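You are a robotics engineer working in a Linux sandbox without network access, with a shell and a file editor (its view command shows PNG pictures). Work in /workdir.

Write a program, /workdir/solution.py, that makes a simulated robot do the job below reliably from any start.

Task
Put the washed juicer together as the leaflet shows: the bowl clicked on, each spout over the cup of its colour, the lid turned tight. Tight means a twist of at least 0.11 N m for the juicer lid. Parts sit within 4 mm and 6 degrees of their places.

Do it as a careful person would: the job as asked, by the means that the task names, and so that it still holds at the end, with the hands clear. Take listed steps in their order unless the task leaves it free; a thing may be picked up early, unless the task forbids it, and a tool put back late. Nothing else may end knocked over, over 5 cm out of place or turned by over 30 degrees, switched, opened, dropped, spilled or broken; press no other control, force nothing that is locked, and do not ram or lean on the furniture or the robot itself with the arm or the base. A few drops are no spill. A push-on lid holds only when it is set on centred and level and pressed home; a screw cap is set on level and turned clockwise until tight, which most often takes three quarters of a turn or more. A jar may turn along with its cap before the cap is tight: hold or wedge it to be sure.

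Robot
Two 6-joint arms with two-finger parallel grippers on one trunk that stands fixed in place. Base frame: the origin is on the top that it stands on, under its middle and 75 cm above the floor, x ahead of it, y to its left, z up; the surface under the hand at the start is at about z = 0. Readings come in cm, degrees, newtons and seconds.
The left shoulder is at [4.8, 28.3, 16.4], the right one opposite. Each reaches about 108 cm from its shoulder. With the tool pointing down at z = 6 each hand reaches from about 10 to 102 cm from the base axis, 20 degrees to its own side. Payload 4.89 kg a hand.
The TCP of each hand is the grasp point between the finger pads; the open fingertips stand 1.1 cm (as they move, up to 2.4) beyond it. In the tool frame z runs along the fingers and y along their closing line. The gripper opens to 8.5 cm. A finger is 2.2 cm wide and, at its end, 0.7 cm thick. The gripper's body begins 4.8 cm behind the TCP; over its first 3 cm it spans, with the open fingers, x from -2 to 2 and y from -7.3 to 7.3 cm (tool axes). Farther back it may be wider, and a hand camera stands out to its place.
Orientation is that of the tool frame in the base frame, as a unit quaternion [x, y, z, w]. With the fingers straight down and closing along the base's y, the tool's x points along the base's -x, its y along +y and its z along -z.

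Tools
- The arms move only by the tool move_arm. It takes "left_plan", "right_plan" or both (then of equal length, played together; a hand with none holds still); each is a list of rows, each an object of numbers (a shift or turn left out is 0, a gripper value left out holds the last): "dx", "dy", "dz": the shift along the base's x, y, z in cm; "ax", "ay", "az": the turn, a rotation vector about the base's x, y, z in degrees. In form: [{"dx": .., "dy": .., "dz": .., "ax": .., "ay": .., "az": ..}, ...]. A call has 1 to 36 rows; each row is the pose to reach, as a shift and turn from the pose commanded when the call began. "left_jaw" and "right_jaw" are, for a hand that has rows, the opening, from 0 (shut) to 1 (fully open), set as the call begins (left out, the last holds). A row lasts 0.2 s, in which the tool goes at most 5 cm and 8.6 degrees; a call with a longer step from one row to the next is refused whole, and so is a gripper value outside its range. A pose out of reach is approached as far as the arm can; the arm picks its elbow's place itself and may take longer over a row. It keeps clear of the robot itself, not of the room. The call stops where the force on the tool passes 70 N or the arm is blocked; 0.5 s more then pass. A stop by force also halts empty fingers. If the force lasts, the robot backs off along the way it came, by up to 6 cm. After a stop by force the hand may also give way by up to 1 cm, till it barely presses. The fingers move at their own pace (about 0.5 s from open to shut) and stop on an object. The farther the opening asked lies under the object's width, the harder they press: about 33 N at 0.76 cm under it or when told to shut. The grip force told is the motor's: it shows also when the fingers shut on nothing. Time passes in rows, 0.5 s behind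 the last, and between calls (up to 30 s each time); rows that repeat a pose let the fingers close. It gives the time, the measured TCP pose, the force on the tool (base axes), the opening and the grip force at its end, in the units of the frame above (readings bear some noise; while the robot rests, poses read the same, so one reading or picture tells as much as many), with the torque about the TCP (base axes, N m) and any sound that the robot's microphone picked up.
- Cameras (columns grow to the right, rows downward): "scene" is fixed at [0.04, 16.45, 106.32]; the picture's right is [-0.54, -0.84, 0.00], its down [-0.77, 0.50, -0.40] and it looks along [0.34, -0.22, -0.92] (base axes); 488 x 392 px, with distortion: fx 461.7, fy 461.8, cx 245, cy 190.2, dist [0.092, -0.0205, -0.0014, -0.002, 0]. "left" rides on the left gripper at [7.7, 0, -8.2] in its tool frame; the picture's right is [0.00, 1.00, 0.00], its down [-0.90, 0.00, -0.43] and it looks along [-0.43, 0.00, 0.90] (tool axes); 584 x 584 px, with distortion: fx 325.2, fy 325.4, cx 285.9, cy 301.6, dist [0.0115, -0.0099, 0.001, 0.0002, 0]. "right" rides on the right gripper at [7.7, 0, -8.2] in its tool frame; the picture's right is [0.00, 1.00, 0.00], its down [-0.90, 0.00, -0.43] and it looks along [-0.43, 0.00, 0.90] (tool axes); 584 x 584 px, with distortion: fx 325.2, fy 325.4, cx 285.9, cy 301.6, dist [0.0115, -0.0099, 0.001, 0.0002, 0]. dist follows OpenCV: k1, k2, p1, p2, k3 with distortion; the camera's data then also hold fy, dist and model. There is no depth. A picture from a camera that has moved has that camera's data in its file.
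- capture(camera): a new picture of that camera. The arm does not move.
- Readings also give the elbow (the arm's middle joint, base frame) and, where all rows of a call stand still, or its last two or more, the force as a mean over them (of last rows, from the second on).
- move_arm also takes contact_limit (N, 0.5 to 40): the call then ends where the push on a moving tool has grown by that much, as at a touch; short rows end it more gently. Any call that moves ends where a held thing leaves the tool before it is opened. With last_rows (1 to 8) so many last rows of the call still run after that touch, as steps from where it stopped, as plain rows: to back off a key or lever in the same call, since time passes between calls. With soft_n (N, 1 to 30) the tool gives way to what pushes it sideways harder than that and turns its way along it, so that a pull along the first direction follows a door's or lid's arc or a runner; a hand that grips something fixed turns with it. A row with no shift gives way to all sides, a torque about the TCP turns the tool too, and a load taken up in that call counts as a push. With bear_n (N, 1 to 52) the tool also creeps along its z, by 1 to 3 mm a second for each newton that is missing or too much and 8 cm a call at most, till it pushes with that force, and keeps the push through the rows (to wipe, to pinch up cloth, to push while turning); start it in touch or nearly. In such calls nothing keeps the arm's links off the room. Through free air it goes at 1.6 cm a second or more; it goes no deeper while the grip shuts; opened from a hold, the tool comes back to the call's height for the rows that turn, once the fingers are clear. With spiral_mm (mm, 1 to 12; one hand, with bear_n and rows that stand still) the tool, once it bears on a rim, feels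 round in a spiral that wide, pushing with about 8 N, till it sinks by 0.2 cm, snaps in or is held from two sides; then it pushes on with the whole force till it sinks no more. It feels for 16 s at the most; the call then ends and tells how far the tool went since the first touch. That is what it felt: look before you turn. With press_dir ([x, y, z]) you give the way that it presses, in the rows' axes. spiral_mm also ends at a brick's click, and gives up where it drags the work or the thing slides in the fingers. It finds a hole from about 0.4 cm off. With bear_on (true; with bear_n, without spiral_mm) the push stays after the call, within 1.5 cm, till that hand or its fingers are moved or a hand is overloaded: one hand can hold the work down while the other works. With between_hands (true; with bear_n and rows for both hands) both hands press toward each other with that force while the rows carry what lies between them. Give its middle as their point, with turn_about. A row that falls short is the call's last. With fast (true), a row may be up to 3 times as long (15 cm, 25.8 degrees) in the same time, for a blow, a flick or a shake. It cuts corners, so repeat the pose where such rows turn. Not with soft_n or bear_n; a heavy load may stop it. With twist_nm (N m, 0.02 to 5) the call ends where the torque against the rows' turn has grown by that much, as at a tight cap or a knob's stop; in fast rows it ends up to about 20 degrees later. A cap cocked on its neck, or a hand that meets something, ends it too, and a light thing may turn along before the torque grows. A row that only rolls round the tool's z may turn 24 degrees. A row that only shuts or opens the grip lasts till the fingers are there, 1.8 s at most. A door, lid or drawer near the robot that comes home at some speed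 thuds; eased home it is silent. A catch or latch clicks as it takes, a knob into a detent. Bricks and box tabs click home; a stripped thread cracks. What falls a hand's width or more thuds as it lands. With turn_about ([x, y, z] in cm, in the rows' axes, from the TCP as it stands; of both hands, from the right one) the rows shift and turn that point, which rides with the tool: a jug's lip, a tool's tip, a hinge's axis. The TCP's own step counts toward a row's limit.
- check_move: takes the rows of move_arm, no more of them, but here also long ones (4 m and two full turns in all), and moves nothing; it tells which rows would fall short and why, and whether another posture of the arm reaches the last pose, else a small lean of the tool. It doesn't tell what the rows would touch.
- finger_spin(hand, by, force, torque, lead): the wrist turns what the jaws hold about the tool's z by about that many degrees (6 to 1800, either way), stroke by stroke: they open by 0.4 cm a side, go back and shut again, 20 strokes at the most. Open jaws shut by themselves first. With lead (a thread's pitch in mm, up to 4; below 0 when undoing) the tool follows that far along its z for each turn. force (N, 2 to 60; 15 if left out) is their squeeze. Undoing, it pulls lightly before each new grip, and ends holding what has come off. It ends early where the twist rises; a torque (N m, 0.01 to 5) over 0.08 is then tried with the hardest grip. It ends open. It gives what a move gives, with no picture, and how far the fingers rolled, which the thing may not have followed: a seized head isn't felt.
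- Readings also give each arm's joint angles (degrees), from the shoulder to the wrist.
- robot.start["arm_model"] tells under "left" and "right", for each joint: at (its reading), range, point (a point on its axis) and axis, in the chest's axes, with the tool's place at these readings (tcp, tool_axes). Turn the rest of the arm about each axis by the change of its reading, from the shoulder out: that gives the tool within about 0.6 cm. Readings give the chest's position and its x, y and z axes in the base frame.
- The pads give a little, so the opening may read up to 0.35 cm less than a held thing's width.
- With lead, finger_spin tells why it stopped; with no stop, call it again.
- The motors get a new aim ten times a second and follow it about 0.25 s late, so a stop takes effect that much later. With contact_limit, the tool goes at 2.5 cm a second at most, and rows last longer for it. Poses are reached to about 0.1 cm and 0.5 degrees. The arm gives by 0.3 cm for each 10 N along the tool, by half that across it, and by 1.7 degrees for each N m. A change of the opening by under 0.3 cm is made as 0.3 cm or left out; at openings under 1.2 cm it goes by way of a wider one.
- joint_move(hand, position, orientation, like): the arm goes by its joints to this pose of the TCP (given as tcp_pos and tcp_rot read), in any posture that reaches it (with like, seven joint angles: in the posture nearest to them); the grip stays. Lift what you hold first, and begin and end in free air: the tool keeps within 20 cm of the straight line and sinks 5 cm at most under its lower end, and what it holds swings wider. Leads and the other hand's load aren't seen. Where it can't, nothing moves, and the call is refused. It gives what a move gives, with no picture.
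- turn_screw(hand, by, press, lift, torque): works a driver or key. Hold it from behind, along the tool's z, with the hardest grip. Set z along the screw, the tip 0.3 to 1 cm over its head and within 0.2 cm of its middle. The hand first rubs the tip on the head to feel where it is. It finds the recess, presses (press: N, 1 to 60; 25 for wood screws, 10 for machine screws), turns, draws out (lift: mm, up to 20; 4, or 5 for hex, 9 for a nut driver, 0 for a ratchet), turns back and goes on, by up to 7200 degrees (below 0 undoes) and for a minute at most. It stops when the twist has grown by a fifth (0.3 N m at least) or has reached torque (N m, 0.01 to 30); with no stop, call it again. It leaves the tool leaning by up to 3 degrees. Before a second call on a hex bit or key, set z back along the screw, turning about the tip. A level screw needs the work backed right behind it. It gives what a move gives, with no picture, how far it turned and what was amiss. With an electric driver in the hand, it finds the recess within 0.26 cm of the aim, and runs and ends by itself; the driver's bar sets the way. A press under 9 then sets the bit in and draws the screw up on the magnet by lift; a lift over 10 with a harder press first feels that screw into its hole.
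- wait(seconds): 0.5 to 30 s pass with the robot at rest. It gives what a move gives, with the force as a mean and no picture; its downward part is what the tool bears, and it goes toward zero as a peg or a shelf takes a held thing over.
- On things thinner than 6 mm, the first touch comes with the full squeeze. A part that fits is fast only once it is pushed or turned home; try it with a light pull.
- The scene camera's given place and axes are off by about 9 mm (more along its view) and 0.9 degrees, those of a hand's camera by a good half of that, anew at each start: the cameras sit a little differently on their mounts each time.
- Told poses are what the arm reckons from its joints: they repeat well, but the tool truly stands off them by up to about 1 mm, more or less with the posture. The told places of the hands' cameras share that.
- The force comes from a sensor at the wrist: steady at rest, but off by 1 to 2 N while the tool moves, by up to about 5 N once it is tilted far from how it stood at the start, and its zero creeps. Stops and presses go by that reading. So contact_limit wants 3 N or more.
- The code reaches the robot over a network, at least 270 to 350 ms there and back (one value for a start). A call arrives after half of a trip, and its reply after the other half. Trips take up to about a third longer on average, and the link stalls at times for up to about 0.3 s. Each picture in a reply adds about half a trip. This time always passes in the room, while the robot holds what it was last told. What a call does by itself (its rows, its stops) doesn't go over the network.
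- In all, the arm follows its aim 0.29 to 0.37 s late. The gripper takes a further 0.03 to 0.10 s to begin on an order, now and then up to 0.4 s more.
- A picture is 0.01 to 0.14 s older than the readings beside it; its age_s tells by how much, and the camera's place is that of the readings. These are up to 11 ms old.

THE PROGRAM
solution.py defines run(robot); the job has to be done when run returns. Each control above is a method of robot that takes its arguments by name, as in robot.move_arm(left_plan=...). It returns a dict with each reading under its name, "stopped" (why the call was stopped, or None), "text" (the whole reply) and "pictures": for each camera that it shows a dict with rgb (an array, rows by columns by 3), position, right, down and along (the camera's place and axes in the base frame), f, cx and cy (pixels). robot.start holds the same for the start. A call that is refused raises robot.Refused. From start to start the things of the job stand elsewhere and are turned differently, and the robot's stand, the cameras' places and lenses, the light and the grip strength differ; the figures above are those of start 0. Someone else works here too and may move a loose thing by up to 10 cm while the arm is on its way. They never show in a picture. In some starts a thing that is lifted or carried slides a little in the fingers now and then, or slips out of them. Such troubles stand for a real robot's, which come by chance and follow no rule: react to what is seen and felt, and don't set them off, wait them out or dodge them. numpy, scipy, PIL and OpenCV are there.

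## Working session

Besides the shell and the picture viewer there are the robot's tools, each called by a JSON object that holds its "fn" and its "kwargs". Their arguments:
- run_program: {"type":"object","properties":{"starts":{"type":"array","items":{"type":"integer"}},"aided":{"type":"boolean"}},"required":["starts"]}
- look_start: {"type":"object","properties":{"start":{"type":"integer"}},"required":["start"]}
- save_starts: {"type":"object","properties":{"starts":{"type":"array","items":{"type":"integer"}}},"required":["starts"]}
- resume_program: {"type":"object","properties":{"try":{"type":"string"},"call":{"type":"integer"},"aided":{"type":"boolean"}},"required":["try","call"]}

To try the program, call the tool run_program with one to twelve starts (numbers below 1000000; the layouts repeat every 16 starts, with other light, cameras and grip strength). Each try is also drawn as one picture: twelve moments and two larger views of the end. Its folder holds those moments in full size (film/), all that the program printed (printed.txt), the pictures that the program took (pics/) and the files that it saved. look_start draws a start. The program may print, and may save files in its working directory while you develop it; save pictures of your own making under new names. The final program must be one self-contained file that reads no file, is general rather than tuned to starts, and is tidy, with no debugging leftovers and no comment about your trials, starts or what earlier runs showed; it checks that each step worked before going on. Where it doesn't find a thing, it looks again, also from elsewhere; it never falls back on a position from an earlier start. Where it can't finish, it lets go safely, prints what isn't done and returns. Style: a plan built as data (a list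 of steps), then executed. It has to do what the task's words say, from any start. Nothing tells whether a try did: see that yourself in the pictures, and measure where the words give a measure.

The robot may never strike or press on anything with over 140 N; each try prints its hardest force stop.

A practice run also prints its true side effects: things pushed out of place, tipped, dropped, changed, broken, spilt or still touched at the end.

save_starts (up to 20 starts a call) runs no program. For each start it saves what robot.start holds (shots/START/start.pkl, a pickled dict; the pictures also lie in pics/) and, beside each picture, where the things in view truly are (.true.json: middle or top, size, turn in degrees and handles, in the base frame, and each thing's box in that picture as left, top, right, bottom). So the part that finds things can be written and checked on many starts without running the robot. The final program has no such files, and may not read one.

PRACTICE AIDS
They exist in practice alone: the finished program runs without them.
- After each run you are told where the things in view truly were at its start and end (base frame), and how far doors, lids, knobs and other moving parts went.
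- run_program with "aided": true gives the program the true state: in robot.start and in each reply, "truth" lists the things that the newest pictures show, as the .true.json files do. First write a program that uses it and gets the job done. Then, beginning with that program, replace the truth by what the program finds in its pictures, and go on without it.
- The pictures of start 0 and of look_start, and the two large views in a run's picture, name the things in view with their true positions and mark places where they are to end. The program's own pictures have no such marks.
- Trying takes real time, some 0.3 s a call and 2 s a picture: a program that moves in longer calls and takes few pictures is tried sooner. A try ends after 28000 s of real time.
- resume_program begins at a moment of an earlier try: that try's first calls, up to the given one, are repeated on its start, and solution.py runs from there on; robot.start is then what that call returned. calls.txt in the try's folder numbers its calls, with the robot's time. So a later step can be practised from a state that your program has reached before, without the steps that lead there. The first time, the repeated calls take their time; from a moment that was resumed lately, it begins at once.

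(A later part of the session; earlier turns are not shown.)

{"fn": "run_program", "kwargs": {"starts": [0,1,3,5,6,2,4,8,9,14], "aided": true}}

```text
start 0: the program ran to its end; ended at 115 s after 61 calls; force stops 0; side effects: none; picture: runs/034_start0/film.png
truly, at the start (base frame, cm): juicer base middle [33.4, -3.9, 5.5], turned 9.0 degrees; juice cup middle [26.4, -24.6, 3.4], turned 61.0 degrees; pulp cup middle [45.8, -39.1, 3.4], turned -90.0 degrees; juice sieve middle [36.6, -37.6, 1.4], turned -90.0 degrees; hopper middle [30.3, 32.1, 2.1], turned -15.0 degrees; strainer basket middle [24.3, -38.7, 4.1], turned 40.0 degrees; auger middle [32.4, 20.7, 4.1], turned -93.0 degrees; pusher middle [23.4, 22.5, 4.4], turned -93.0 degrees; juicing bowl middle [43.7, 27.6, 4.2], turned -93.0 degrees; juicer lid middle [43.1, -24.8, 4.2], turned -90.0 degrees; square bowl middle [54.1, 52.7, 17.1], turned -78.0 degrees; square bowl middle [62.8, 35.2, 2.2], turned -113.0 degrees; teal tray middle [35.2, 28.0, 0.6], turned -93.0 degrees; juicer leaflet middle [61.8, -29.7, 13.3], turned -90.0 degrees; wire rack middle [59.2, 59.9, 8.6], turned -90.0 degrees; blue tray middle [34.8, -30.6, 0.6], turned -90.0 degrees
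truly, at the end (base frame, cm): juicer base middle [33.4, -3.9, 5.5], turned 9.0 degrees; juice cup middle [26.4, -24.6, 3.4], turned 61.0 degrees; pulp cup middle [45.8, -39.1, 3.4], turned -90.0 degrees; juice sieve middle [36.6, -37.6, 1.4], turned -90.0 degrees; hopper middle [30.3, 32.1, 2.1], turned -15.0 degrees; strainer basket middle [24.3, -38.7, 4.1], turned 40.0 degrees; auger middle [32.4, 20.7, 4.1], turned -93.0 degrees; pusher middle [23.5, 22.5, 4.4], turned -93.0 degrees; juicing bowl middle [42.9, 27.6, 4.2], turned -93.0 degrees; juicer lid middle [43.1, -24.8, 4.2], turned -90.0 degrees; square bowl middle [54.1, 52.7, 17.1], turned -78.0 degrees; teal tray middle [35.2, 28.0, 0.6], turned -93.0 degrees; blue tray middle [34.8, -30.6, 0.6], turned -90.0 degrees; square bowl middle [53.6, 65.7, 17.2], turned -96.0 degrees; wire rack middle [59.2, 59.9, 8.6], turned -90.0 degrees; square bowl middle [62.8, 35.2, 2.2], turned -113.0 degrees
drop bowl 7 0 0
Traceback (most recent call last):
  File "solution.py", line 1233, in run
    _job(rec)
    ~~~~^^^^^
  File "solution.py", line 1195, in run
    if attempt(robot, action, job, *arguments):
       ~~~~~~~^^^^^^^^^^^^^^^^^^^^^^^^^^^^^^^^
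  File "solution.py", line 1184, in attempt
    action(*arguments)
    ~~~~~~^^^^^^^^^^^^
  File "solution.py", line 1253, in table_drop
    arm,grip,turn=job.choose_grip(part); job.take(arm,part,grip)
                  ~~~~~~~~~~~~~~~^^^^^^
  File "solution.py", line 936, in choose_grip
    ends = self.loose[part], self.place(arm, part)
                             ~~~~~~~~~~^^^^^^^^^^^
  File "solution.py", line 766, in place
    x, y = self.fitted[part.on][:2, 3] if part.on else (part.x, 0)
           ~~~~~~~~~~~^^^^^^^^^
KeyError: Part(name='juice cup', shape=<<run_path>.Shape object at 0x7fd7ae4856e0>, z=0.7, mouth=4.5, width=5.77, depth=2.2, opening=7.6, wall=0.0, x=9.79, on=None, proud=0.0, slack=0.3, lean=30, sway=9, plain=0.44, orange=True, keyed=False, screwed=False)

start 1: the program ran to its end; ended at 82 s after 41 calls; force stops 0; side effects: none; picture: runs/034_start1/film.png
truly, at the start (base frame, cm): juicer base middle [38.1, 1.5, 5.5], turned -161.0 degrees; juice cup middle [31.2, -25.1, 3.4], turned 98.0 degrees; pulp cup middle [45.8, -39.1, 3.4], turned -90.0 degrees; juice sieve middle [36.0, -39.7, 1.4], turned 135.0 degrees; hopper middle [23.0, 32.9, 2.1], turned 70.0 degrees; strainer basket middle [25.4, -37.4, 4.1], turned -90.0 degrees; auger middle [32.3, 19.9, 4.1], turned -90.0 degrees; pusher middle [23.3, 21.4, 4.4], turned -90.0 degrees; juicing bowl middle [45.3, 30.6, 4.2], turned 75.0 degrees; juicer lid middle [43.1, -24.8, 4.2], turned -90.0 degrees; square bowl middle [53.9, 52.4, 17.1], turned -80.0 degrees; wire rack middle [59.3, 59.5, 8.6], turned -92.0 degrees; square bowl middle [63.4, 64.8, 17.1], turned -83.0 degrees; square bowl middle [53.9, 65.4, 17.2], turned -98.0 degrees; square bowl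 middle [63.5, 35.1, 2.2], turned -72.0 degrees; juicer leaflet middle [61.6, -32.1, 13.3], turned -90.0 degrees
truly, at the end (base frame, cm): juicer base middle [38.1, 1.5, 5.5], turned -161.0 degrees; juice cup middle [31.2, -25.1, 3.4], turned 98.0 degrees; pulp cup middle [45.8, -39.1, 3.4], turned -90.0 degrees; juice sieve middle [36.0, -39.7, 1.4], turned 135.0 degrees; hopper middle [23.0, 32.9, 2.1], turned 70.0 degrees; strainer basket middle [25.4, -37.4, 4.1], turned -90.0 degrees; auger middle [32.3, 19.9, 4.1], turned -90.0 degrees; pusher middle [23.3, 21.4, 4.4], turned -90.0 degrees; juicing bowl middle [45.3, 30.6, 4.2], turned 75.0 degrees; juicer lid middle [43.1, -24.8, 4.2], turned -90.0 degrees; square bowl middle [53.9, 52.4, 17.1], turned -80.0 degrees; blue tray middle [34.8, -30.6, 0.6], turned -90.0 degrees; teal tray middle [34.8, 27.4, 0.6], turned -90.0 degrees; square bowl middle [53.9, 65.4, 17.2], turned -98.0 degrees; wire rack middle [59.3, 59.5, 8.6], turned -92.0 degrees; juicer leaflet middle [61.6, -32.1, 13.3], turned -90.0 degrees
Traceback (most recent call last):
  File "solution.py", line 1233, in run
    _job(rec)
    ~~~~^^^^^
  File "solution.py", line 1195, in run
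    if attempt(robot, action, job, *arguments):
       ~~~~~~~^^^^^^^^^^^^^^^^^^^^^^^^^^^^^^^^
  File "solution.py", line 1184, in attempt
    action(*arguments)
    ~~~~~~^^^^^^^^^^^^
  File "solution.py", line 1253, in table_drop
    arm,grip,turn=job.choose_grip(part); job.take(arm,part,grip)
                  ~~~~~~~~~~~~~~~^^^^^^
  File "solution.py", line 936, in choose_grip
    ends = self.loose[part], self.place(arm, part)
                             ~~~~~~~~~~^^^^^^^^^^^
  File "solution.py", line 766, in place
    x, y = self.fitted[part.on][:2, 3] if part.on else (part.x, 0)
           ~~~~~~~~~~~^^^^^^^^^
KeyError: Part(name='bowl', shape=<<run_path>.Shape object at 0x7f37e4a88830>, z=8.0, mouth=11.0, width=0.47, depth=2.6, opening=2.6, wall=5.37, x=0.0, on=None, proud=0.1, slack=0.3, lean=20, sway=9, plain=0.44, orange=False, keyed=True, screwed=False)

start 3: the program ran to its end; ended at 80 s after 41 calls; force stops 0; side effects: none; picture: runs/034_start3/film.png
truly, at the start (base frame, cm): juicer base middle [39.5, -0.6, 5.5], turned -180.0 degrees; juice cup middle [29.6, -22.3, 3.4], turned 51.0 degrees; pulp cup middle [45.4, -39.4, 3.4], turned -92.0 degrees; juice sieve middle [36.3, -37.7, 1.4], turned -92.0 degrees; hopper middle [22.2, 35.2, 2.1], turned -82.0 degrees; strainer basket middle [25.4, -35.8, 4.1], turned 84.0 degrees; auger middle [31.7, 20.3, 4.1], turned -91.0 degrees; pusher middle [22.8, 22.0, 4.4], turned -91.0 degrees; juicing bowl middle [42.8, 27.6, 4.2], turned -91.0 degrees; juicer lid middle [43.2, -25.1, 4.2], turned -92.0 degrees; square bowl middle [52.8, 53.1, 17.1], turned -81.0 degrees; wire rack middle [58.3, 60.0, 8.6], turned -93.0 degrees; square bowl middle [53.1, 66.2, 17.2], turned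 -99.0 degrees; square bowl middle [61.2, 31.5, 2.2], turned -100.0 degrees; square bowl middle [62.5, 65.3, 17.1], turned -85.0 degrees; juicer leaflet middle [61.8, -31.6, 13.3], turned -90.0 degrees
truly, at the end (base frame, cm): juicer base middle [39.5, -0.6, 5.5], turned -180.0 degrees; juice cup middle [29.6, -22.3, 3.4], turned 51.0 degrees; pulp cup middle [45.4, -39.4, 3.4], turned -92.0 degrees; juice sieve middle [36.3, -37.7, 1.4], turned -92.0 degrees; hopper middle [22.2, 35.2, 2.1], turned -82.0 degrees; strainer basket middle [25.4, -35.8, 4.1], turned 84.0 degrees; auger middle [31.7, 20.3, 4.1], turned -91.0 degrees; pusher middle [22.8, 22.0, 4.4], turned -91.0 degrees; juicing bowl middle [42.8, 27.6, 4.2], turned -91.0 degrees; juicer lid middle [43.2, -25.1, 4.2], turned -92.0 degrees; square bowl middle [52.8, 53.1, 17.1], turned -81.0 degrees; blue tray middle [34.7, -30.6, 0.6], turned -92.0 degrees; teal tray middle [34.3, 27.8, 0.6], turned -91.0 degrees; square bowl middle [53.1, 66.2, 17.2], turned -99.0 degrees; wire rack middle [58.3, 60.0, 8.6], turned -93.0 degrees; juicer leaflet middle [61.8, -31.6, 13.3], turned -90.0 degrees
Traceback (most recent call last):
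  File "solution.py", line 1233, in run
    _job(rec)
    ~~~~^^^^^
  File "solution.py", line 1195, in run
    if attempt(robot, action, job, *arguments):
       ~~~~~~~^^^^^^^^^^^^^^^^^^^^^^^^^^^^^^^^
  File "solution.py", line 1184, in attempt
    action(*arguments)
    ~~~~~~^^^^^^^^^^^^
  File "solution.py", line 1253, in table_drop
    arm,grip,turn=job.choose_grip(part); job.take(arm,part,grip)
                  ~~~~~~~~~~~~~~~^^^^^^
  File "solution.py", line 936, in choose_grip
    ends = self.loose[part], self.place(arm, part)
                             ~~~~~~~~~~^^^^^^^^^^^
  File "solution.py", line 766, in place
    x, y = self.fitted[part.on][:2, 3] if part.on else (part.x, 0)
           ~~~~~~~~~~~^^^^^^^^^
KeyError: Part(name='juice cup', shape=<<run_path>.Shape object at 0x7fbdd151d6e0>, z=0.7, mouth=4.5, width=5.77, depth=2.2, opening=7.6, wall=0.0, x=9.79, on=None, proud=0.0, slack=0.3, lean=30, sway=9, plain=0.44, orange=True, keyed=False, screwed=False)

start 5: the program ran to its end; ended at 80 s after 41 calls; force stops 0; side effects: none; picture: runs/034_start5/film.png
truly, at the start (base frame, cm): juicer base middle [27.7, 8.9, 5.5], turned 177.0 degrees; juice cup middle [19.3, -3.7, 3.0], turned 175.0 degrees; pulp cup middle [41.4, -26.8, 3.4], turned -116.0 degrees; juice sieve middle [31.6, -27.6, 1.4], turned -90.0 degrees; hopper middle [24.7, 44.3, 2.1], turned 1.0 degrees; strainer basket middle [20.4, -27.4, 4.1], turned -90.0 degrees; auger middle [27.3, 29.9, 4.1], turned -90.0 degrees; pusher middle [18.3, 31.4, 4.4], turned -90.0 degrees; juicing bowl middle [38.3, 37.3, 4.2], turned -90.0 degrees; juicer lid middle [38.1, -14.8, 4.2], turned -90.0 degrees; square bowl middle [47.6, 61.9, 17.1], turned -79.0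 degrees; teal tray middle [29.8, 37.4, 0.6], turned -90.0 degrees; juicer leaflet middle [56.6, -22.3, 13.3], turned -90.0 degrees; square bowl middle [57.4, 39.4, 2.2], turned -114.0 degrees; wire rack middle [52.8, 69.0, 8.6], turned -91.0 degrees; square bowl middle [47.4, 74.9, 17.2], turned -97.0 degrees
truly, at the end (base frame, cm): juicer base middle [27.7, 8.9, 5.5], turned 177.0 degrees; juice cup middle [19.3, -3.7, 3.0], turned 175.0 degrees; pulp cup middle [41.4, -26.8, 3.4], turned -116.0 degrees; juice sieve middle [31.6, -27.6, 1.4], turned -90.0 degrees; hopper middle [24.7, 44.3, 2.1], turned 1.0 degrees; strainer basket middle [20.4, -27.4, 4.1], turned -90.0 degrees; auger middle [27.3, 29.9, 4.1], turned -90.0 degrees; pusher middle [18.3, 31.4, 4.4], turned -90.0 degrees; juicing bowl middle [38.3, 37.3, 4.2], turned -90.0 degrees; juicer lid middle [38.1, -14.8, 4.2], turned -90.0 degrees; square bowl middle [47.6, 61.9, 17.1], turned -79.0 degrees; teal tray middle [29.8, 37.4, 0.6], turned -90.0 degrees; blue tray middle [29.8, -20.6, 0.6], turned -90.0 degrees; juicer leaflet middle [56.6, -22.3, 13.3], turned -90.0 degrees; square bowl middle [57.4, 39.4, 2.2], turned -114.0 degrees; square bowl middle [47.4, 74.9, 17.2], turned -97.0 degrees
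Traceback (most recent call last):
  File "solution.py", line 1233, in run
    _job(rec)
    ~~~~^^^^^
  File "solution.py", line 1195, in run
    if attempt(robot, action, job, *arguments):
       ~~~~~~~^^^^^^^^^^^^^^^^^^^^^^^^^^^^^^^^
  File "solution.py", line 1184, in attempt
    action(*arguments)
    ~~~~~~^^^^^^^^^^^^
  File "solution.py", line 1253, in table_drop
    arm,grip,turn=job.choose_grip(part); job.take(arm,part,grip)
                  ~~~~~~~~~~~~~~~^^^^^^
  File "solution.py", line 936, in choose_grip
    ends = self.loose[part], self.place(arm, part)
                             ~~~~~~~~~~^^^^^^^^^^^
  File "solution.py", line 766, in place
    x, y = self.fitted[part.on][:2, 3] if part.on else (part.x, 0)
           ~~~~~~~~~~~^^^^^^^^^
KeyError: Part(name='bowl', shape=<<run_path>.Shape object at 0x7f86622f4830>, z=8.0, mouth=11.0, width=0.47, depth=2.6, opening=2.6, wall=5.37, x=0.0, on=None, proud=0.1, slack=0.3, lean=20, sway=9, plain=0.44, orange=False, keyed=True, screwed=False)

start 6: the program ran to its end; ended at 166 s after 83 calls; force stops 0; side effects: none; picture: runs/034_start6/film.png
truly, at the start (base frame, cm): juicer base middle [38.2, 12.3, 5.5], turned 162.0 degrees; juice cup middle [26.9, -3.5, 3.0], turned 74.0 degrees; pulp cup middle [40.8, -29.1, 3.4], turned -90.0 degrees; juice sieve middle [32.6, -28.4, 1.4], turned 77.0 degrees; hopper middle [22.5, 46.2, 2.1], turned 76.0 degrees; strainer basket middle [20.4, -27.4, 4.1], turned -90.0 degrees; auger middle [27.3, 29.9, 4.1], turned -90.0 degrees; pusher middle [18.3, 31.4, 4.4], turned -90.0 degrees; juicing bowl middle [39.2, 44.5, 4.2], turned -10.0 degrees; juicer lid middle [38.1, -14.8, 4.2], turned -90.0 degrees; square bowl middle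 [49.7, 62.7, 17.1], turned -78.0 degrees; teal tray middle [29.8, 37.4, 0.6], turned -90.0 degrees; square bowl middle [58.6, 44.2, 2.2], turned -107.0 degrees; wire rack middle [54.8, 69.9, 8.6], turned -90.0 degrees; square bowl middle [49.2, 75.7, 17.2], turned -96.0 degrees; juicer leaflet middle [56.8, -21.6, 13.3], turned -90.0 degrees
truly, at the end (base frame, cm): juicer base middle [38.2, 12.3, 5.5], turned 162.0 degrees; juice cup middle [26.9, -3.5, 3.0], turned 74.0 degrees; pulp cup middle [40.8, -29.1, 3.4], turned -90.0 degrees; juice sieve middle [32.6, -28.4, 1.4], turned 77.0 degrees; hopper middle [22.5, 46.2, 2.1], turned 76.0 degrees; strainer basket middle [20.4, -27.4, 4.1], turned -90.0 degrees; auger middle [27.3, 30.0, 4.1], turned -90.0 degrees; pusher middle [18.3, 31.4, 4.4], turned -90.0 degrees; juicing bowl middle [38.7, 44.0, 4.2], turned -12.0 degrees; juicer lid middle [38.1, -14.8, 4.2], turned -90.0 degrees; teal tray middle [29.8, 37.4, 0.6], turned -90.0 degrees; square bowl middle [49.7, 62.7, 17.1], turned -78.0 degrees; blue tray middle [29.8, -20.6, 0.6], turned -90.0 degrees; juicer leaflet middle [56.8, -21.6, 13.3], turned -90.0 degrees; square bowl middle [58.6, 44.2, 2.2], turned -107.0 degrees
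drop bowl 7 0 0
drop auger 7 0 0
Traceback (most recent call last):
  File "solution.py", line 1233, in run
    _job(rec)
    ~~~~^^^^^
  File "solution.py", line 1195, in run
    if attempt(robot, action, job, *arguments):
       ~~~~~~~^^^^^^^^^^^^^^^^^^^^^^^^^^^^^^^^
  File "solution.py", line 1184, in attempt
    action(*arguments)
    ~~~~~~^^^^^^^^^^^^
  File "solution.py", line 1253, in table_drop
    arm,grip,turn=job.choose_grip(part); job.take(arm,part,grip)
                  ~~~~~~~~~~~~~~~^^^^^^
  File "solution.py", line 936, in choose_grip
    ends = self.loose[part], self.place(arm, part)
                             ~~~~~~~~~~^^^^^^^^^^^
  File "solution.py", line 766, in place
    x, y = self.fitted[part.on][:2, 3] if part.on else (part.x, 0)
           ~~~~~~~~~~~^^^^^^^^^
KeyError: Part(name='lid', shape=<<run_path>.Shape object at 0x7f7daab79130>, z=14.7, mouth=16.8, width=4.5, depth=1.35, opening=6.6, wall=0.0, x=0.0, on=Part(name='bowl', shape=<<run_path>.Shape object at 0x7f7dab09c830>, z=8.0, mouth=11.0, width=0.47, depth=2.6, opening=2.6, wall=5.37, x=0.0, on=None, proud=0.1, slack=0.3, lean=20, sway=9, plain=0.44, orange=False, keyed=True, screwed=False), proud=0.35, slack=0.5, lean=20, sway=9, plain=0.44, orange=False, keyed=False, screwed=True)

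start 2: the program ran to its end; ended at 580 s after 314 calls; force stops 0; side effects: none; picture: runs/034_start2/film.png
truly, at the start (base frame, cm): juicer base middle [25.1, 4.1, 5.5], turned -34.0 degrees; juice cup middle [25.9, -19.2, 3.4], turned 21.0 degrees; pulp cup middle [40.5, -31.3, 3.4], turned 88.0 degrees; juice sieve middle [31.6, -32.6, 1.4], turned -90.0 degrees; hopper middle [26.2, 37.4, 2.1], turned 69.0 degrees; strainer basket middle [20.4, -32.4, 4.1], turned -90.0 degrees; auger middle [27.9, 25.0, 4.1], turned -91.0 degrees; pusher middle [18.9, 26.6, 4.4], turned -91.0 degrees; juicing bowl middle [39.0, 32.3, 4.2], turned -91.0 degrees; juicer lid middle [38.1, -19.8, 4.2], turned -90.0 degrees; square bowl middle [50.0, 57.1, 17.1], turned -78.0 degrees; square bowl middle [59.0, 69.8, 17.1], turned -81.0 degrees; wire rack middle [55.0, 64.4, 8.6], turned -90.0 degrees; square bowl middle [49.5, 70.1, 17.2], turned -96.0 degrees; juicer leaflet middle [56.8, -26.6, 13.3], turned -90.0 degrees; square bowl middle [58.3, 40.8, 2.2], turned -88.0 degrees
truly, at the end (base frame, cm): juicer base middle [25.1, 4.1, 5.5], turned -34.0 degrees; juice cup middle [33.2, -1.4, 3.7], turned -8.0 degrees; pulp cup middle [17.1, 9.7, 3.7], turned 59.0 degrees; juice sieve middle [33.1, -1.4, 6.8], turned -81.0 degrees; hopper middle [26.2, 37.4, 2.1], turned 69.0 degrees; strainer basket middle [20.4, -32.4, 4.1], turned -90.0 degrees; auger middle [27.9, 25.0, 4.1], turned -91.0 degrees; pusher middle [18.9, 26.6, 4.4], turned -91.0 degrees; juicing bowl middle [25.2, 4.1, 11.9], turned -58.0 degrees; juicer lid middle [38.1, -19.8, 4.2], turned -90.0 degrees; square bowl middle [50.0, 57.1, 17.1], turned -78.0 degrees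; teal tray middle [30.5, 32.5, 0.6], turned -91.0 degrees; square bowl middle [49.5, 70.1, 17.2], turned -96.0 degrees; juicer leaflet middle [56.8, -26.6, 13.3], turned -90.0 degrees; blue tray middle [29.8, -25.6, 0.6], turned -90.0 degrees; wire rack middle [55.0, 64.4, 8.6], turned -90.0 degrees
onto pulp cup 0.3 ([-9.8, 0.0, 3.7], 0)
onto juice cup 1.6 ([9.5, -0.1, 3.7], 0)
onto sieve 1.1 ([9.7, -0.0, 6.8], 0)
onto bowl 1.5 ([0.1, -0.0, 11.9], 0)
Trouble: the bowl is not home.
Trouble: the bowl did not come up.
Trouble: the bowl is not home.
Not done: set the bowl on the base, each spout over its cup; click the bowl on; absent; drop; set the strainer basket in the bowl; absent; drop; set the auger on the shaft; absent; drop; set the lid on the bowl; turn the lid tight; absent; drop; set the hopper on the lid; absent; drop; set the pusher in the chute.

start 4: the program ran to its end; ended at 909 s after 491 calls; force stops 0; side effects: none; picture: runs/034_start4/film.png
truly, at the start (base frame, cm): juicer base middle [42.5, -2.9, 5.5], turned -11.0 degrees; juice cup middle [31.6, -25.2, 3.4], turned 79.0 degrees; pulp cup middle [45.1, -44.1, 3.4], turned -92.0 degrees; juice sieve middle [36.4, -41.3, 1.4], turned -26.0 degrees; hopper middle [27.1, 32.0, 2.1], turned -113.0 degrees; strainer basket middle [24.8, -41.8, 4.1], turned -92.0 degrees; auger middle [32.3, 14.9, 4.1], turned -90.0 degrees; pusher middle [23.3, 16.4, 4.4], turned -90.0 degrees; juicing bowl middle [43.3, 22.3, 4.2], turned -90.0 degrees; juicer lid middle [42.8, -29.7, 4.2], turned -92.0 degrees; square bowl middle [53.3, 46.7, 17.1], turned -79.0 degrees; square bowl middle [62.7, 59.2, 17.1], turned -83.0 degrees; wire rack middle [58.6, 53.8, 8.6], turned -91.0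 degrees; juicer leaflet middle [61.8, -36.6, 13.3], turned -90.0 degrees; square bowl middle [53.2, 59.7, 17.2], turned -97.0 degrees; square bowl middle [62.1, 26.3, 2.2], turned -108.0 degrees
truly, at the end (base frame, cm): juicer base middle [42.5, -2.9, 5.5], turned -11.0 degrees; juice cup middle [52.2, -4.8, 3.7], turned 86.0 degrees; pulp cup middle [33.0, -1.2, 3.7], turned -100.0 degrees; juice sieve middle [52.2, -4.8, 6.8], turned -10.0 degrees; hopper middle [27.1, 32.0, 2.1], turned -113.0 degrees; strainer basket middle [42.5, -3.0, 13.1], turned -30.0 degrees; auger middle [42.5, -3.0, 13.1], turned -82.0 degrees; pusher middle [23.3, 16.4, 4.4], turned -90.0 degrees; juicing bowl middle [42.6, -2.9, 11.8], turned -14.0 degrees; juicer lid middle [42.5, -2.9, 18.8], turned -87.0 degrees; square bowl middle [53.3, 46.7, 17.1], turned -79.0 degrees; square bowl middle [53.2, 59.7, 17.2], turned -97.0 degrees; blue tray middle [34.4, -35.3, 0.6], turned -92.0 degrees; wire rack middle [58.6, 53.8, 8.6], turned -91.0 degrees; square bowl middle [62.7, 59.2, 17.1], turned -83.0 degrees; juicer leaflet middle [61.8, -36.6, 13.3], turned -90.0 degrees
onto pulp cup 0.7 ([-9.7, 0.1, 3.7], 0)
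Trouble: the juice cup is not where it was.
onto juice cup 0.4 ([9.7, -0.1, 3.7], 0)
onto sieve 0.2 ([9.7, -0.1, 6.8], 0)
onto bowl 0.9 ([-0.0, -0.0, 11.9], 0)
onto strainer basket 1.3 ([0.4, 0.4, 13.4], 6)
onto auger 0.1 ([-0.1, -0.2, 13.1], 0)
onto lid 2.0 ([-0.0, 0.0, 18.8], 0)
Trouble: the lid did not come up.
Trouble: the lid did not come up.
Trouble: the lid did not come up.
Not done: set the lid on the bowl; turn the lid tight; absent; drop; set the hopper on the lid; absent; drop; set the pusher in the chute.

start 8: the program ran to its end; ended at 661 s after 339 calls; force stops 0; side effects: none; picture: runs/034_start8/film.png
truly, at the start (base frame, cm): juicer base middle [39.5, -6.2, 5.5], turned -93.0 degrees; juice cup middle [28.5, -30.3, 3.4], turned 126.0 degrees; pulp cup middle [45.8, -44.1, 3.4], turned -90.0 degrees; juice sieve middle [36.6, -42.6, 1.4], turned -90.0 degrees; hopper middle [30.0, 32.1, 2.1], turned -67.0 degrees; strainer basket middle [25.4, -42.4, 4.1], turned -90.0 degrees; auger middle [32.3, 14.9, 4.1], turned -90.0 degrees; pusher middle [23.3, 16.4, 4.4], turned -90.0 degrees; juicing bowl middle [45.4, 22.3, 4.2], turned 100.0 degrees; juicer lid middle [43.1, -29.8, 4.2], turned -90.0 degrees; square bowl middle [53.6, 47.2, 17.1], turned -75.0 degrees; juicer leaflet middle [61.8, -36.6, 13.3], turned -90.0 degrees; square bowl middle [62.7, 28.2, 2.2], turned -129.0 degrees; wire rack middle [58.3, 54.7, 8.6], turned -87.0 degrees; square bowl middle [62.0, 60.3, 17.1], turned -78.0 degrees; teal tray middle [34.8, 22.4, 0.6], turned -90.0 degrees
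truly, at the end (base frame, cm): juicer base middle [39.5, -6.2, 5.5], turned -93.0 degrees; juice cup middle [38.8, -15.9, 3.7], turned -12.0 degrees; pulp cup middle [40.0, 3.6, 3.7], turned -6.0 degrees; juice sieve middle [38.8, -15.9, 6.8], turned -36.0 degrees; hopper middle [30.0, 32.1, 2.1], turned -67.0 degrees; strainer basket middle [25.4, -42.4, 4.1], turned -90.0 degrees; auger middle [32.3, 14.9, 4.1], turned -90.0 degrees; pusher middle [23.3, 16.4, 4.4], turned -90.0 degrees; juicing bowl middle [39.4, -6.2, 11.9], turned -169.0 degrees; juicer lid middle [43.1, -29.8, 4.2], turned -90.0 degrees; square bowl middle [53.6, 47.2, 17.1], turned -75.0 degrees; blue tray middle [34.8, -35.6, 0.6], turned -90.0 degrees; wire rack middle [58.3, 54.7, 8.6], turned -87.0 degrees; juicer leaflet middle [61.8, -36.6, 13.3], turned -90.0 degrees; teal tray middle [34.8, 22.4, 0.6], turned -90.0 degrees
onto pulp cup 0.1 ([-9.8, 0.0, 3.7], 0)
onto juice cup 0.4 ([9.8, 0.1, 3.7], 0)
onto sieve 1.9 ([9.7, -0.1, 6.8], 0)
onto bowl 1.9 ([-0.1, 0.1, 11.9], 0)
Trouble: the bowl is not home.
Trouble: the bowl is not home.
Trouble: the bowl is not home.
Not done: click the bowl on; absent; drop; set the strainer basket in the bowl; absent; drop; set the auger on the shaft; absent; drop; set the lid on the bowl; turn the lid tight; absent; drop; set the hopper on the lid; absent; drop; set the pusher in the chute.

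start 9: the program ran to its end; ended at 659 s after 337 calls; force stops 0; side effects: none; picture: runs/034_start9/film.png
truly, at the start (base frame, cm): juicer base middle [38.3, 3.3, 5.5], turned 90.0 degrees; juice cup middle [31.2, -18.1, 3.4], turned 95.0 degrees; pulp cup middle [47.1, -32.1, 3.4], turned 86.0 degrees; juice sieve middle [36.4, -32.4, 1.4], turned -91.0 degrees; hopper middle [25.7, 38.7, 2.1], turned -85.0 degrees; strainer basket middle [23.9, -28.3, 4.1], turned -80.0 degrees; auger middle [33.3, 25.0, 4.1], turned -85.0 degrees; pusher middle [24.2, 25.7, 4.4], turned -85.0 degrees; juicing bowl middle [46.3, 39.4, 4.2], turned 3.0 degrees; juicer lid middle [43.2, -19.8, 4.2], turned -91.0 degrees; square bowl middle [54.6, 58.2, 17.1], turned -78.0 degrees; wire rack middle [59.6, 65.4, 8.6], turned -90.0 degrees; square bowl middle [63.7, 40.3, 2.2], turned -84.0 degrees; square bowl middle [54.1, 71.2, 17.2], turned -96.0 degrees; juicer leaflet middle [61.8, -26.6, 13.3], turned -90.0 degrees; square bowl middle [63.6, 70.9, 17.1], turned -81.0 degrees
truly, at the end (base frame, cm): juicer base middle [38.3, 3.3, 5.5], turned 90.0 degrees; juice cup middle [38.5, 13.2, 3.7], turned 172.0 degrees; pulp cup middle [38.1, -6.4, 3.7], turned -53.0 degrees; juice sieve middle [38.5, 13.2, 6.8], turned 88.0 degrees; hopper middle [25.7, 38.7, 2.1], turned -85.0 degrees; strainer basket middle [23.9, -28.3, 4.1], turned -80.0 degrees; auger middle [33.3, 25.0, 4.1], turned -85.0 degrees; pusher middle [24.2, 25.7, 4.4], turned -85.0 degrees; juicing bowl middle [38.3, 3.3, 11.9], turned -151.0 degrees; juicer lid middle [43.2, -19.8, 4.2], turned -91.0 degrees; square bowl middle [54.6, 58.2, 17.1], turned -78.0 degrees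; teal tray middle [35.2, 32.7, 0.6], turned -85.0 degrees; blue tray middle [34.7, -25.4, 0.6], turned -91.0 degrees; juicer leaflet middle [61.8, -26.6, 13.3], turned -90.0 degrees; wire rack middle [59.6, 65.4, 8.6], turned -90.0 degrees
onto pulp cup 1.9 ([-9.9, 0.1, 3.7], 0)
onto juice cup 1.0 ([9.6, 0.3, 3.7], 0)
onto sieve 0.2 ([9.8, -0.1, 6.8], 0)
onto bowl 1.8 ([-0.0, 0.0, 11.9], 0)
Trouble: the bowl is not home.
Trouble: the bowl is not home.
Trouble: the bowl is not home.
Not done: click the bowl on; absent; drop; set the strainer basket in the bowl; absent; drop; set the auger on the shaft; absent; drop; set the lid on the bowl; turn the lid tight; absent; drop; set the hopper on the lid; absent; drop; set the pusher in the chute.

start 14: the program ran to its end; ended at 894 s after 477 calls; force stops 0; side effects: none; picture: runs/034_start14/film.png
truly, at the start (base frame, cm): juicer base middle [35.2, -2.7, 5.5], turned 2.0 degrees; juice cup middle [29.4, -21.2, 3.4], turned 43.0 degrees; pulp cup middle [45.8, -34.1, 3.4], turned -90.0 degrees; juice sieve middle [36.6, -32.6, 1.4], turned -90.0 degrees; hopper middle [23.1, 42.2, 2.1], turned -87.0 degrees; strainer basket middle [25.4, -32.4, 4.1], turned -90.0 degrees; auger middle [32.3, 24.9, 4.1], turned -90.0 degrees; pusher middle [23.3, 26.4, 4.4], turned -90.0 degrees; juicing bowl middle [43.3, 32.3, 4.2], turned -90.0 degrees; juicer lid middle [43.1, -19.8, 4.2], turned -90.0 degrees; square bowl middle [47.3, 57.1, 17.1], turned -72.0 degrees; juicer leaflet middle [61.8, -26.6, 13.3], turned -90.0 degrees; wire rack middle [51.6, 64.9, 8.6], turned -84.0 degrees; square bowl middle [45.4, 70.0, 17.2], turned -90.0 degrees; square bowl middle [54.9, 70.7, 17.1],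 turned -75.0 degrees; square bowl middle [65.9, 40.4, 2.2], turned -89.0 degrees
truly, at the end (base frame, cm): juicer base middle [35.2, -2.7, 5.5], turned 2.0 degrees; juice cup middle [45.0, -2.2, 3.7], turned 18.0 degrees; pulp cup middle [25.4, -3.0, 3.7], turned -85.0 degrees; juice sieve middle [45.0, -2.2, 6.8], turned -86.0 degrees; hopper middle [23.1, 42.2, 2.1], turned -87.0 degrees; strainer basket middle [35.2, -2.6, 13.1], turned -70.0 degrees; auger middle [35.1, -2.6, 13.1], turned -94.0 degrees; pusher middle [23.3, 26.4, 4.4], turned -90.0 degrees; juicing bowl middle [35.2, -2.7, 11.8], turned 3.0 degrees; juicer lid middle [35.2, -2.7, 18.8], turned -87.0 degrees; square bowl middle [47.3, 57.1, 17.1], turned -72.0 degrees; square bowl middle [45.4, 70.0, 17.2], turned -90.0 degrees; teal tray middle [34.8, 32.4, 0.6], turned -90.0 degrees; wire rack middle [51.6, 64.9, 8.6], turned -84.0 degrees; blue tray middle [34.8, -25.6, 0.6], turned -90.0 degrees; square bowl middle [54.9, 70.7, 17.1], turned -75.0 degrees
onto pulp cup 0.3 ([-9.8, -0.0, 3.7], 0)
onto juice cup 0.2 ([9.8, -0.1, 3.7], 0)
onto sieve 0.5 ([9.8, 0.1, 6.8], 0)
onto bowl 0.8 ([0.1, 0.0, 11.9], 0)
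onto strainer basket 0.8 ([-0.1, 0.0, 13.3], 4)
onto auger 1.6 ([0.1, -0.1, 13.1], 0)
onto lid 1.8 ([0.0, -0.1, 18.8], 0)
Trouble: the lid did not come up.
Trouble: the lid did not come up.
Trouble: the lid did not come up.
Not done: set the lid on the bowl; turn the lid tight; absent; drop; set the hopper on the lid; absent; drop; set the pusher in the chute.
```

```bash
cd /workdir; for d in 2 4 8 9 14; do echo == $d; grep -A12 -E "# NEG" runs/034_start$d/trace.txt | grep -E "onjuicer" | tr -s ' ' | awk '{print "NEG",$0}' | cut -c1-110; done | sort -k4,4 -s | grep NEG; echo; for d in 2 4 8 9 14; do grep -E "# NEG|# DROP|onjuicer" runs/034_start$d/trace.txt | grep -A1 DROP | grep onjuicer | tr -s ' ' | cut -c1-110; done | sort -k3,3 -s; grep -n -A45 "DROP bowl" runs/034_start2/trace.txt | grep -v -E "capture|check_move|hits|reconsider" | cut -c1-220 | tail -14;  grep -B8 -A3 "did not come up" runs/034_start2/trace.txt runs/034_start14/trace.txt | grep -v -E "capture|check_move|hits|reconsider" | cut -c24-290 | head -24
```

```text
NEG  # onjuicer auger 0.0 [-2.3000e-01 -3.0000e-02 1.1450e+01 -1.0945e+02 6.4800e+00 5.4100e+00] 8.43
NEG  # onjuicer auger 0.0 [-2.5000e-01 1.0000e-01 1.1640e+01 -1.2236e+02 4.9900e+00 1.9200e+00] 5.34
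NEG  # onjuicer bowl 0.23 [ -1. -0.59 10.59 -115.11 18.39 1.12] 18.42
NEG  # onjuicer bowl 0.0 [ -0.26 -1.76 9.17 161.08 23.99 1.35] 24.02
NEG  # onjuicer bowl 0.0 [ 0.97 -0.85 9.91 -25.17 29.16 -1.59] 29.2
NEG  # onjuicer bowl 0.21 [ 0.25 1.73 8.45 -149.63 4.47 -5.25] 6.89
NEG  # onjuicer bowl 0.24 [ 0.54 -1.26 9.81 57. 14.05 -8.52] 16.38
NEG  # onjuicer juice cup 0.0 [ 9.58 0.7 0.1 -54.64 12.44 8.28] 14.9
NEG  # onjuicer juice cup 0.0 [ 9.85 0.29 0.47 -109.24 15.18 5.37] 16.08
NEG  # onjuicer juice cup 0.0 [ 9.73 0.78 -0.13 -26.09 9.96 9.54] 13.76
NEG  # onjuicer juice cup 0.0 [ 9.59 -0.35 0.5 121.25 13.83 8.43] 16.15
NEG  # onjuicer juice cup 0.0 [ 10.12 0.56 -0.35 -122.56 12.55 2.96] 12.89
NEG  # onjuicer lid 0.33 [-1.73 -0.02 14.89 10.64 -4.77 0.25] 4.77
NEG  # onjuicer lid 0.38 [ -1.61 -0.28 14.93 117.93 3.99 0.77] 4.07
NEG  # onjuicer pulp cup 0.44 [ -10.01 -0.28 1.62 -115.22 13.06 0.84] 13.08
NEG  # onjuicer pulp cup 0.43 [-1.0170e+01 1.0000e-01 2.3300e+00 -1.0982e+02 1.3550e+01 3.0900e+00] 13.89
NEG  # onjuicer pulp cup 0.44 [ -9.83 -0.33 1.54 -86.58 4.46 6.7 ] 8.04
NEG  # onjuicer pulp cup 0.39 [-10.16 -0.13 1.6 90.93 15.55 2.14] 15.7
NEG  # onjuicer pulp cup 0.5 [ -9.92 0.16 1.94 148.03 9.94 0.67] 9.96
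NEG  # onjuicer sieve 0.0 [ 9.600e+00 -6.000e-02 4.510e+00 -8.542e+01 -2.160e+00 -5.270e+00] 5.7
NEG  # onjuicer sieve 0.0 [ 9.45 -0.17 4.55 -19.73 7.32 -6.79] 9.97
NEG  # onjuicer sieve 0.0 [ 9.82 -0.57 4.9 63.12 9.63 -5.72] 11.19
NEG  # onjuicer sieve 0.0 [ 9.84 0.16 4.42 -89.89 8.36 -1.54] 8.5
NEG  # onjuicer sieve 0.28 [ 8.82 1.83 8.63 -122.93 30.74 -1.56] 30.78
NEG  # onjuicer strainer basket 0.49 [-0.39 -0.5 10.3 10.65 0.45 -6.01] 6.03
NEG  # onjuicer strainer basket 0.55 [-0.4 -0.21 10.38 -2.09 2.13 -4.01] 4.54

 # onjuicer auger 0.73 [ 0.07 -0.12 9.38 10.52 -0.4 -0.1 ] 0.41
 # onjuicer auger 0.67 [ 0.15 -0.08 9.35 -2.1 -1.13 -0.11] 1.13
 # onjuicer bowl 0.85 [ 3.000e-02 -1.000e-02 8.140e+00 3.453e+01 -2.000e-02 3.000e-02] 0.03
 # onjuicer bowl 0.85 [-1.000e-02 3.000e-02 8.140e+00 1.052e+01 -1.800e-01 1.000e-02] 0.18
 # onjuicer bowl 0.77 [-1.000e-02 6.000e-02 8.130e+00 9.316e+01 -2.900e-01 2.000e-02] 0.29
 # onjuicer bowl 0.81 [ 2.00e-02 3.00e-02 8.12e+00 -8.96e+01 -9.00e-02 -1.00e-01] 0.13
 # onjuicer bowl 0.78 [ 0.01 -0. 8.17 -2.1 -0.25 -0.06] 0.26
 # onjuicer juice cup 0.77 [ 9.650e+00 -1.100e-01 6.600e-01 3.459e+01 3.800e-01 -2.000e-02] 0.38
 # onjuicer juice cup 0.79 [ 9.740e+00 -1.200e-01 6.700e-01 1.066e+01 6.700e-01 -1.000e-02] 0.67
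 # onjuicer juice cup 0.8 [ 9.810e+00 1.000e-02 6.800e-01 9.328e+01 8.000e-01 -2.000e-01] 0.82
 # onjuicer juice cup 0.77 [ 9.680e+00 1.800e-01 6.200e-01 -8.962e+01 5.100e-01 -1.000e-02] 0.51
 # onjuicer juice cup 0.85 [ 9.79 -0.12 0.65 -2.13 0.24 -0.08] 0.25
 # onjuicer lid 0.76 [ 0.04 0. 15.03 10.66 -0.25 -0.06] 0.26
 # onjuicer lid 0.76 [ 0.09 -0.02 15.02 -2.13 -0.26 -0.11] 0.28
 # onjuicer pulp cup 0.81 [-9.71 0.09 0.75 34.58 1.11 0. ] 1.11
 # onjuicer pulp cup 0.84 [-9.78 0.04 0.76 10.66 0.72 -0.06] 0.72
 # onjuicer pulp cup 0.8 [-9.850e+00 -3.000e-02 7.700e-01 9.328e+01 7.600e-01 -4.000e-02] 0.76
 # onjuicer pulp cup 0.78 [ -9.78 0.1 0.66 -89.62 0.43 -0.1 ] 0.44
 # onjuicer pulp cup 0.89 [-9.73 0.08 0.72 -2.13 0.33 0.02] 0.34
 # onjuicer sieve 0.82 [ 9.790e+00 6.000e-02 5.790e+00 3.459e+01 -6.100e-01 -1.000e-02] 0.61
 # onjuicer sieve 0.84 [ 9.79 -0.06 5.81 10.66 -0.55 -0.1 ] 0.56
 # onjuicer sieve 0.82 [ 9.710e+00 -9.000e-02 5.830e+00 9.329e+01 -6.800e-01 -1.000e-01] 0.69
 # onjuicer sieve 0.77 [ 9.88e+00 -1.40e-01 5.80e+00 9.07e+01 5.10e-01 4.00e-02] 0.51
 # onjuicer sieve 0.9 [ 9.87 0.07 5.83 -2.13 -0.53 -0.14] 0.55
 # onjuicer strainer basket 0.82 [ 0.67 0.67 9.84 -169.2 4.95 -3.24] 5.92
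 # onjuicer strainer basket 0.91 [-0.02 0.34 9.76 -2.14 0.43 3.84] 3.86
350-   # confirm bowl 0.65 [ 2.511e+01  4.170e+00  8.120e+00 -0.000e+00 -2.000e-02  3.000e-02] [0.   0.01]
351-260 t=485.4 l p=[22.41, 8.8, 15.39] yaw=30.3 F=[-0.3, -0.8, 0.0] T=[-0.02, -0.05, -0.04] w=0.49 {'left_jaw': 0.0} 
352-   # shut 0.49
353-261 t=489.5 l p=[22.42, 8.85, 23.37] yaw=29.9 F=[-0.2, -0.5, -2.6] T=[0.13, 0.02, 0.0] w=0.49 {'contact_limit': 15} 
356-263 t=492.5 l p=[31.55, 8.99, 20.8] yaw=-4.4 F=[-0.5, -0.5, -2.1] T=[0.12, -0.07, 0.0] w=0.49 {} 
359-   # juicer 0.88 0.4
360-265 t=495.0 l p=[26.18, 9.35, 19.38] yaw=-12.2 F=[-0.2, -0.2, -1.8] T=[0.11, -0.05, 0.01] w=0.49 {} 
363-   # juicer 0.86 0.41
364-267 t=496.9 l p=[26.18, 9.35, 19.39] yaw=-12.1 F=[-0.2, -0.3, -1.9] T=[0.11, -0.04, 0.01] w=0.49 {} 
365-268 t=500.9 l p=[26.19, 9.41, 15.93] yaw=-11.6 F=[-0.4, -0.9, -2.4] T=[0.21, -0.08, 0.01] w=0.49 {'contact_limit': 4} 
366-269 t=503.4 l p=[26.18, 9.39, 15.42] yaw=-11.6 F=[-0.3, -0.1, -2.1] T=[0.15, -0.04, 0.01] w=0.49 {'contact_limit': 4} stopped in row 8 (left hand): the force on the tool changed by as much as was asked; the commanded
367-   # lowered bowl True 0.17 [0.01 0.03] 0.49
368-270 t=505.4 l p=[26.18, 9.39, 15.43] yaw=-11.7 F=[-0.1, -0.5, -0.3] T=[0.06, -0.01, 0.01] w=2.58 {'left_jaw': 0.31} 
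369-271 t=507.1 l p=[28.96, 3.35, 21.0] yaw=-11.7 F=[-0.3, 0.0, -0.9] T=[-0.02, -0.03, 0.02] w=2.58 {} 
xt-   # confirm bowl 0.78 [ 25.14   4.19   8.11 -52.6    0.     0.  ] [-0.01  0.02]
xt-281 t=519.6 l p=[25.8, 9.53, 19.95] yaw=-7.7 F=[0.3, -0.2, -0.5] T=[0.03, 0.05, 0.01] w=2.58 {} 
xt-282 t=522.9 l p=[25.86, 9.43, 15.42] yaw=-7.7 F=[0.0, -0.7, -0.8] T=[0.09, 0.0, 0.01] w=2.58 {'contact_limit': 5} 
xt-   # confirm bowl 0.67 [ 25.09   4.21   8.14 -52.6    0.     0.  ] [-0.05  0.02]
xt-284 t=525.5 l p=[25.84, 9.43, 15.44] yaw=-7.8 F=[-0.9, -0.8, -0.6] T=[0.16, -0.06, -0.03] w=0.53 {'left_jaw': 0.0} 
xt-   # shut 0.53
xt-285 t=528.1 l p=[25.79, 9.49, 19.68] yaw=-7.7 F=[-0.2, -0.4, -1.0] T=[0.06, -0.02, 0.0] w=0.0 {'contact_limit': 15} stopped in row 9 (left hand): the held thing left the tool; the commanded pose is now the measured one
xt:## Trouble: the bowl did not come up.
xt-286 t=530.1 l p=[25.79, 9.49, 19.69] yaw=-7.7 F=[-0.2, -0.7, -1.2] T=[0.1, -0.02, 0.0] w=2.58 {'left_jaw': 0.31} 
xt-287 t=532.3 l p=[28.1, 4.15, 31.63] yaw=-0.0 F=[-0.2, 0.0, -1.1] T=[-0.01, -0.04, 0.0] w=2.58 {} 

txt-436 t=821.4 r p=[35.21, -2.61, 23.37] yaw=-0.3 F=[0.2, 0.0, 0.2] T=[-0.02, 0.04, 0.02] w=6.59 {'contact_limit': 5} 
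txt-   # confirm lid 0.83 [35.26 -2.66 15.03 -0.   -0.26 -0.11] [ 0.03 -0.03]
txt-438 t=824.0 r p=[35.21, -2.61, 23.39] yaw=-0.3 F=[0.2, 0.0, 0.3] T=[-0.02, 0.03, 0.02] w=4.93 {'right_jaw': 0.58} 
txt-439 t=825.9 r p=[35.21, -2.68, 23.4] yaw=-0.3 F=[0.2, -3.7, 1.0] T=[-0.03, 0.09, 0.02] w=4.48 {'right_jaw': 0.52} 
txt-440 t=827.9 r p=[35.22, -2.68, 23.41] yaw=-0.5 F=[-1.3, -4.3, 1.3] T=[0.1, 0.06, 0.03] w=4.48 {'right_jaw': 0.0} 
txt-   # shut 4.48
txt-441 t=829.4 r p=[35.22, -2.68, 23.41] yaw=-0.3 F=[0.3, -0.5, 0.3] T=[-0.05, 0.14, 0.03] w=4.48 {'contact_limit': 15} stopped in row 3 (right hand): the force on the tool changed by as much as was asked; the commanded pose now lies on the row's line, as far along 
txt:## Trouble: the lid did not come up.
txt-442 t=830.7 r p=[35.22, -2.68, 23.41] yaw=-0.0 F=[0.7, -1.0, -0.1] T=[-0.01, 0.13, 0.05] w=4.48 {'contact_limit': 4} stopped in row 1 (right hand): the force on the tool changed by as much as was asked; the commanded pose now lies on the row's line, as far along 
txt-443 t=832.6 r p=[35.24, -2.61, 23.4] yaw=-0.0 F=[0.7, -0.1, -0.2] T=[-0.03, 0.1, 0.03] w=6.59 {'right_jaw': 0.78} 
txt-444 t=834.8 r p=[38.17, -2.71, 38.66] yaw=-0.0 F=[0.5, -0.1, -0.1] T=[-0.01, 0.08, 0.02] w=6.59 {} 

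txt-451 t=846.0 r p=[35.26, -2.61, 23.39] yaw=0.0 F=[0.4, -0.3, 0.2] T=[0.01, 0.08, 0.02] w=6.59 {'contact_limit': 5} 
```

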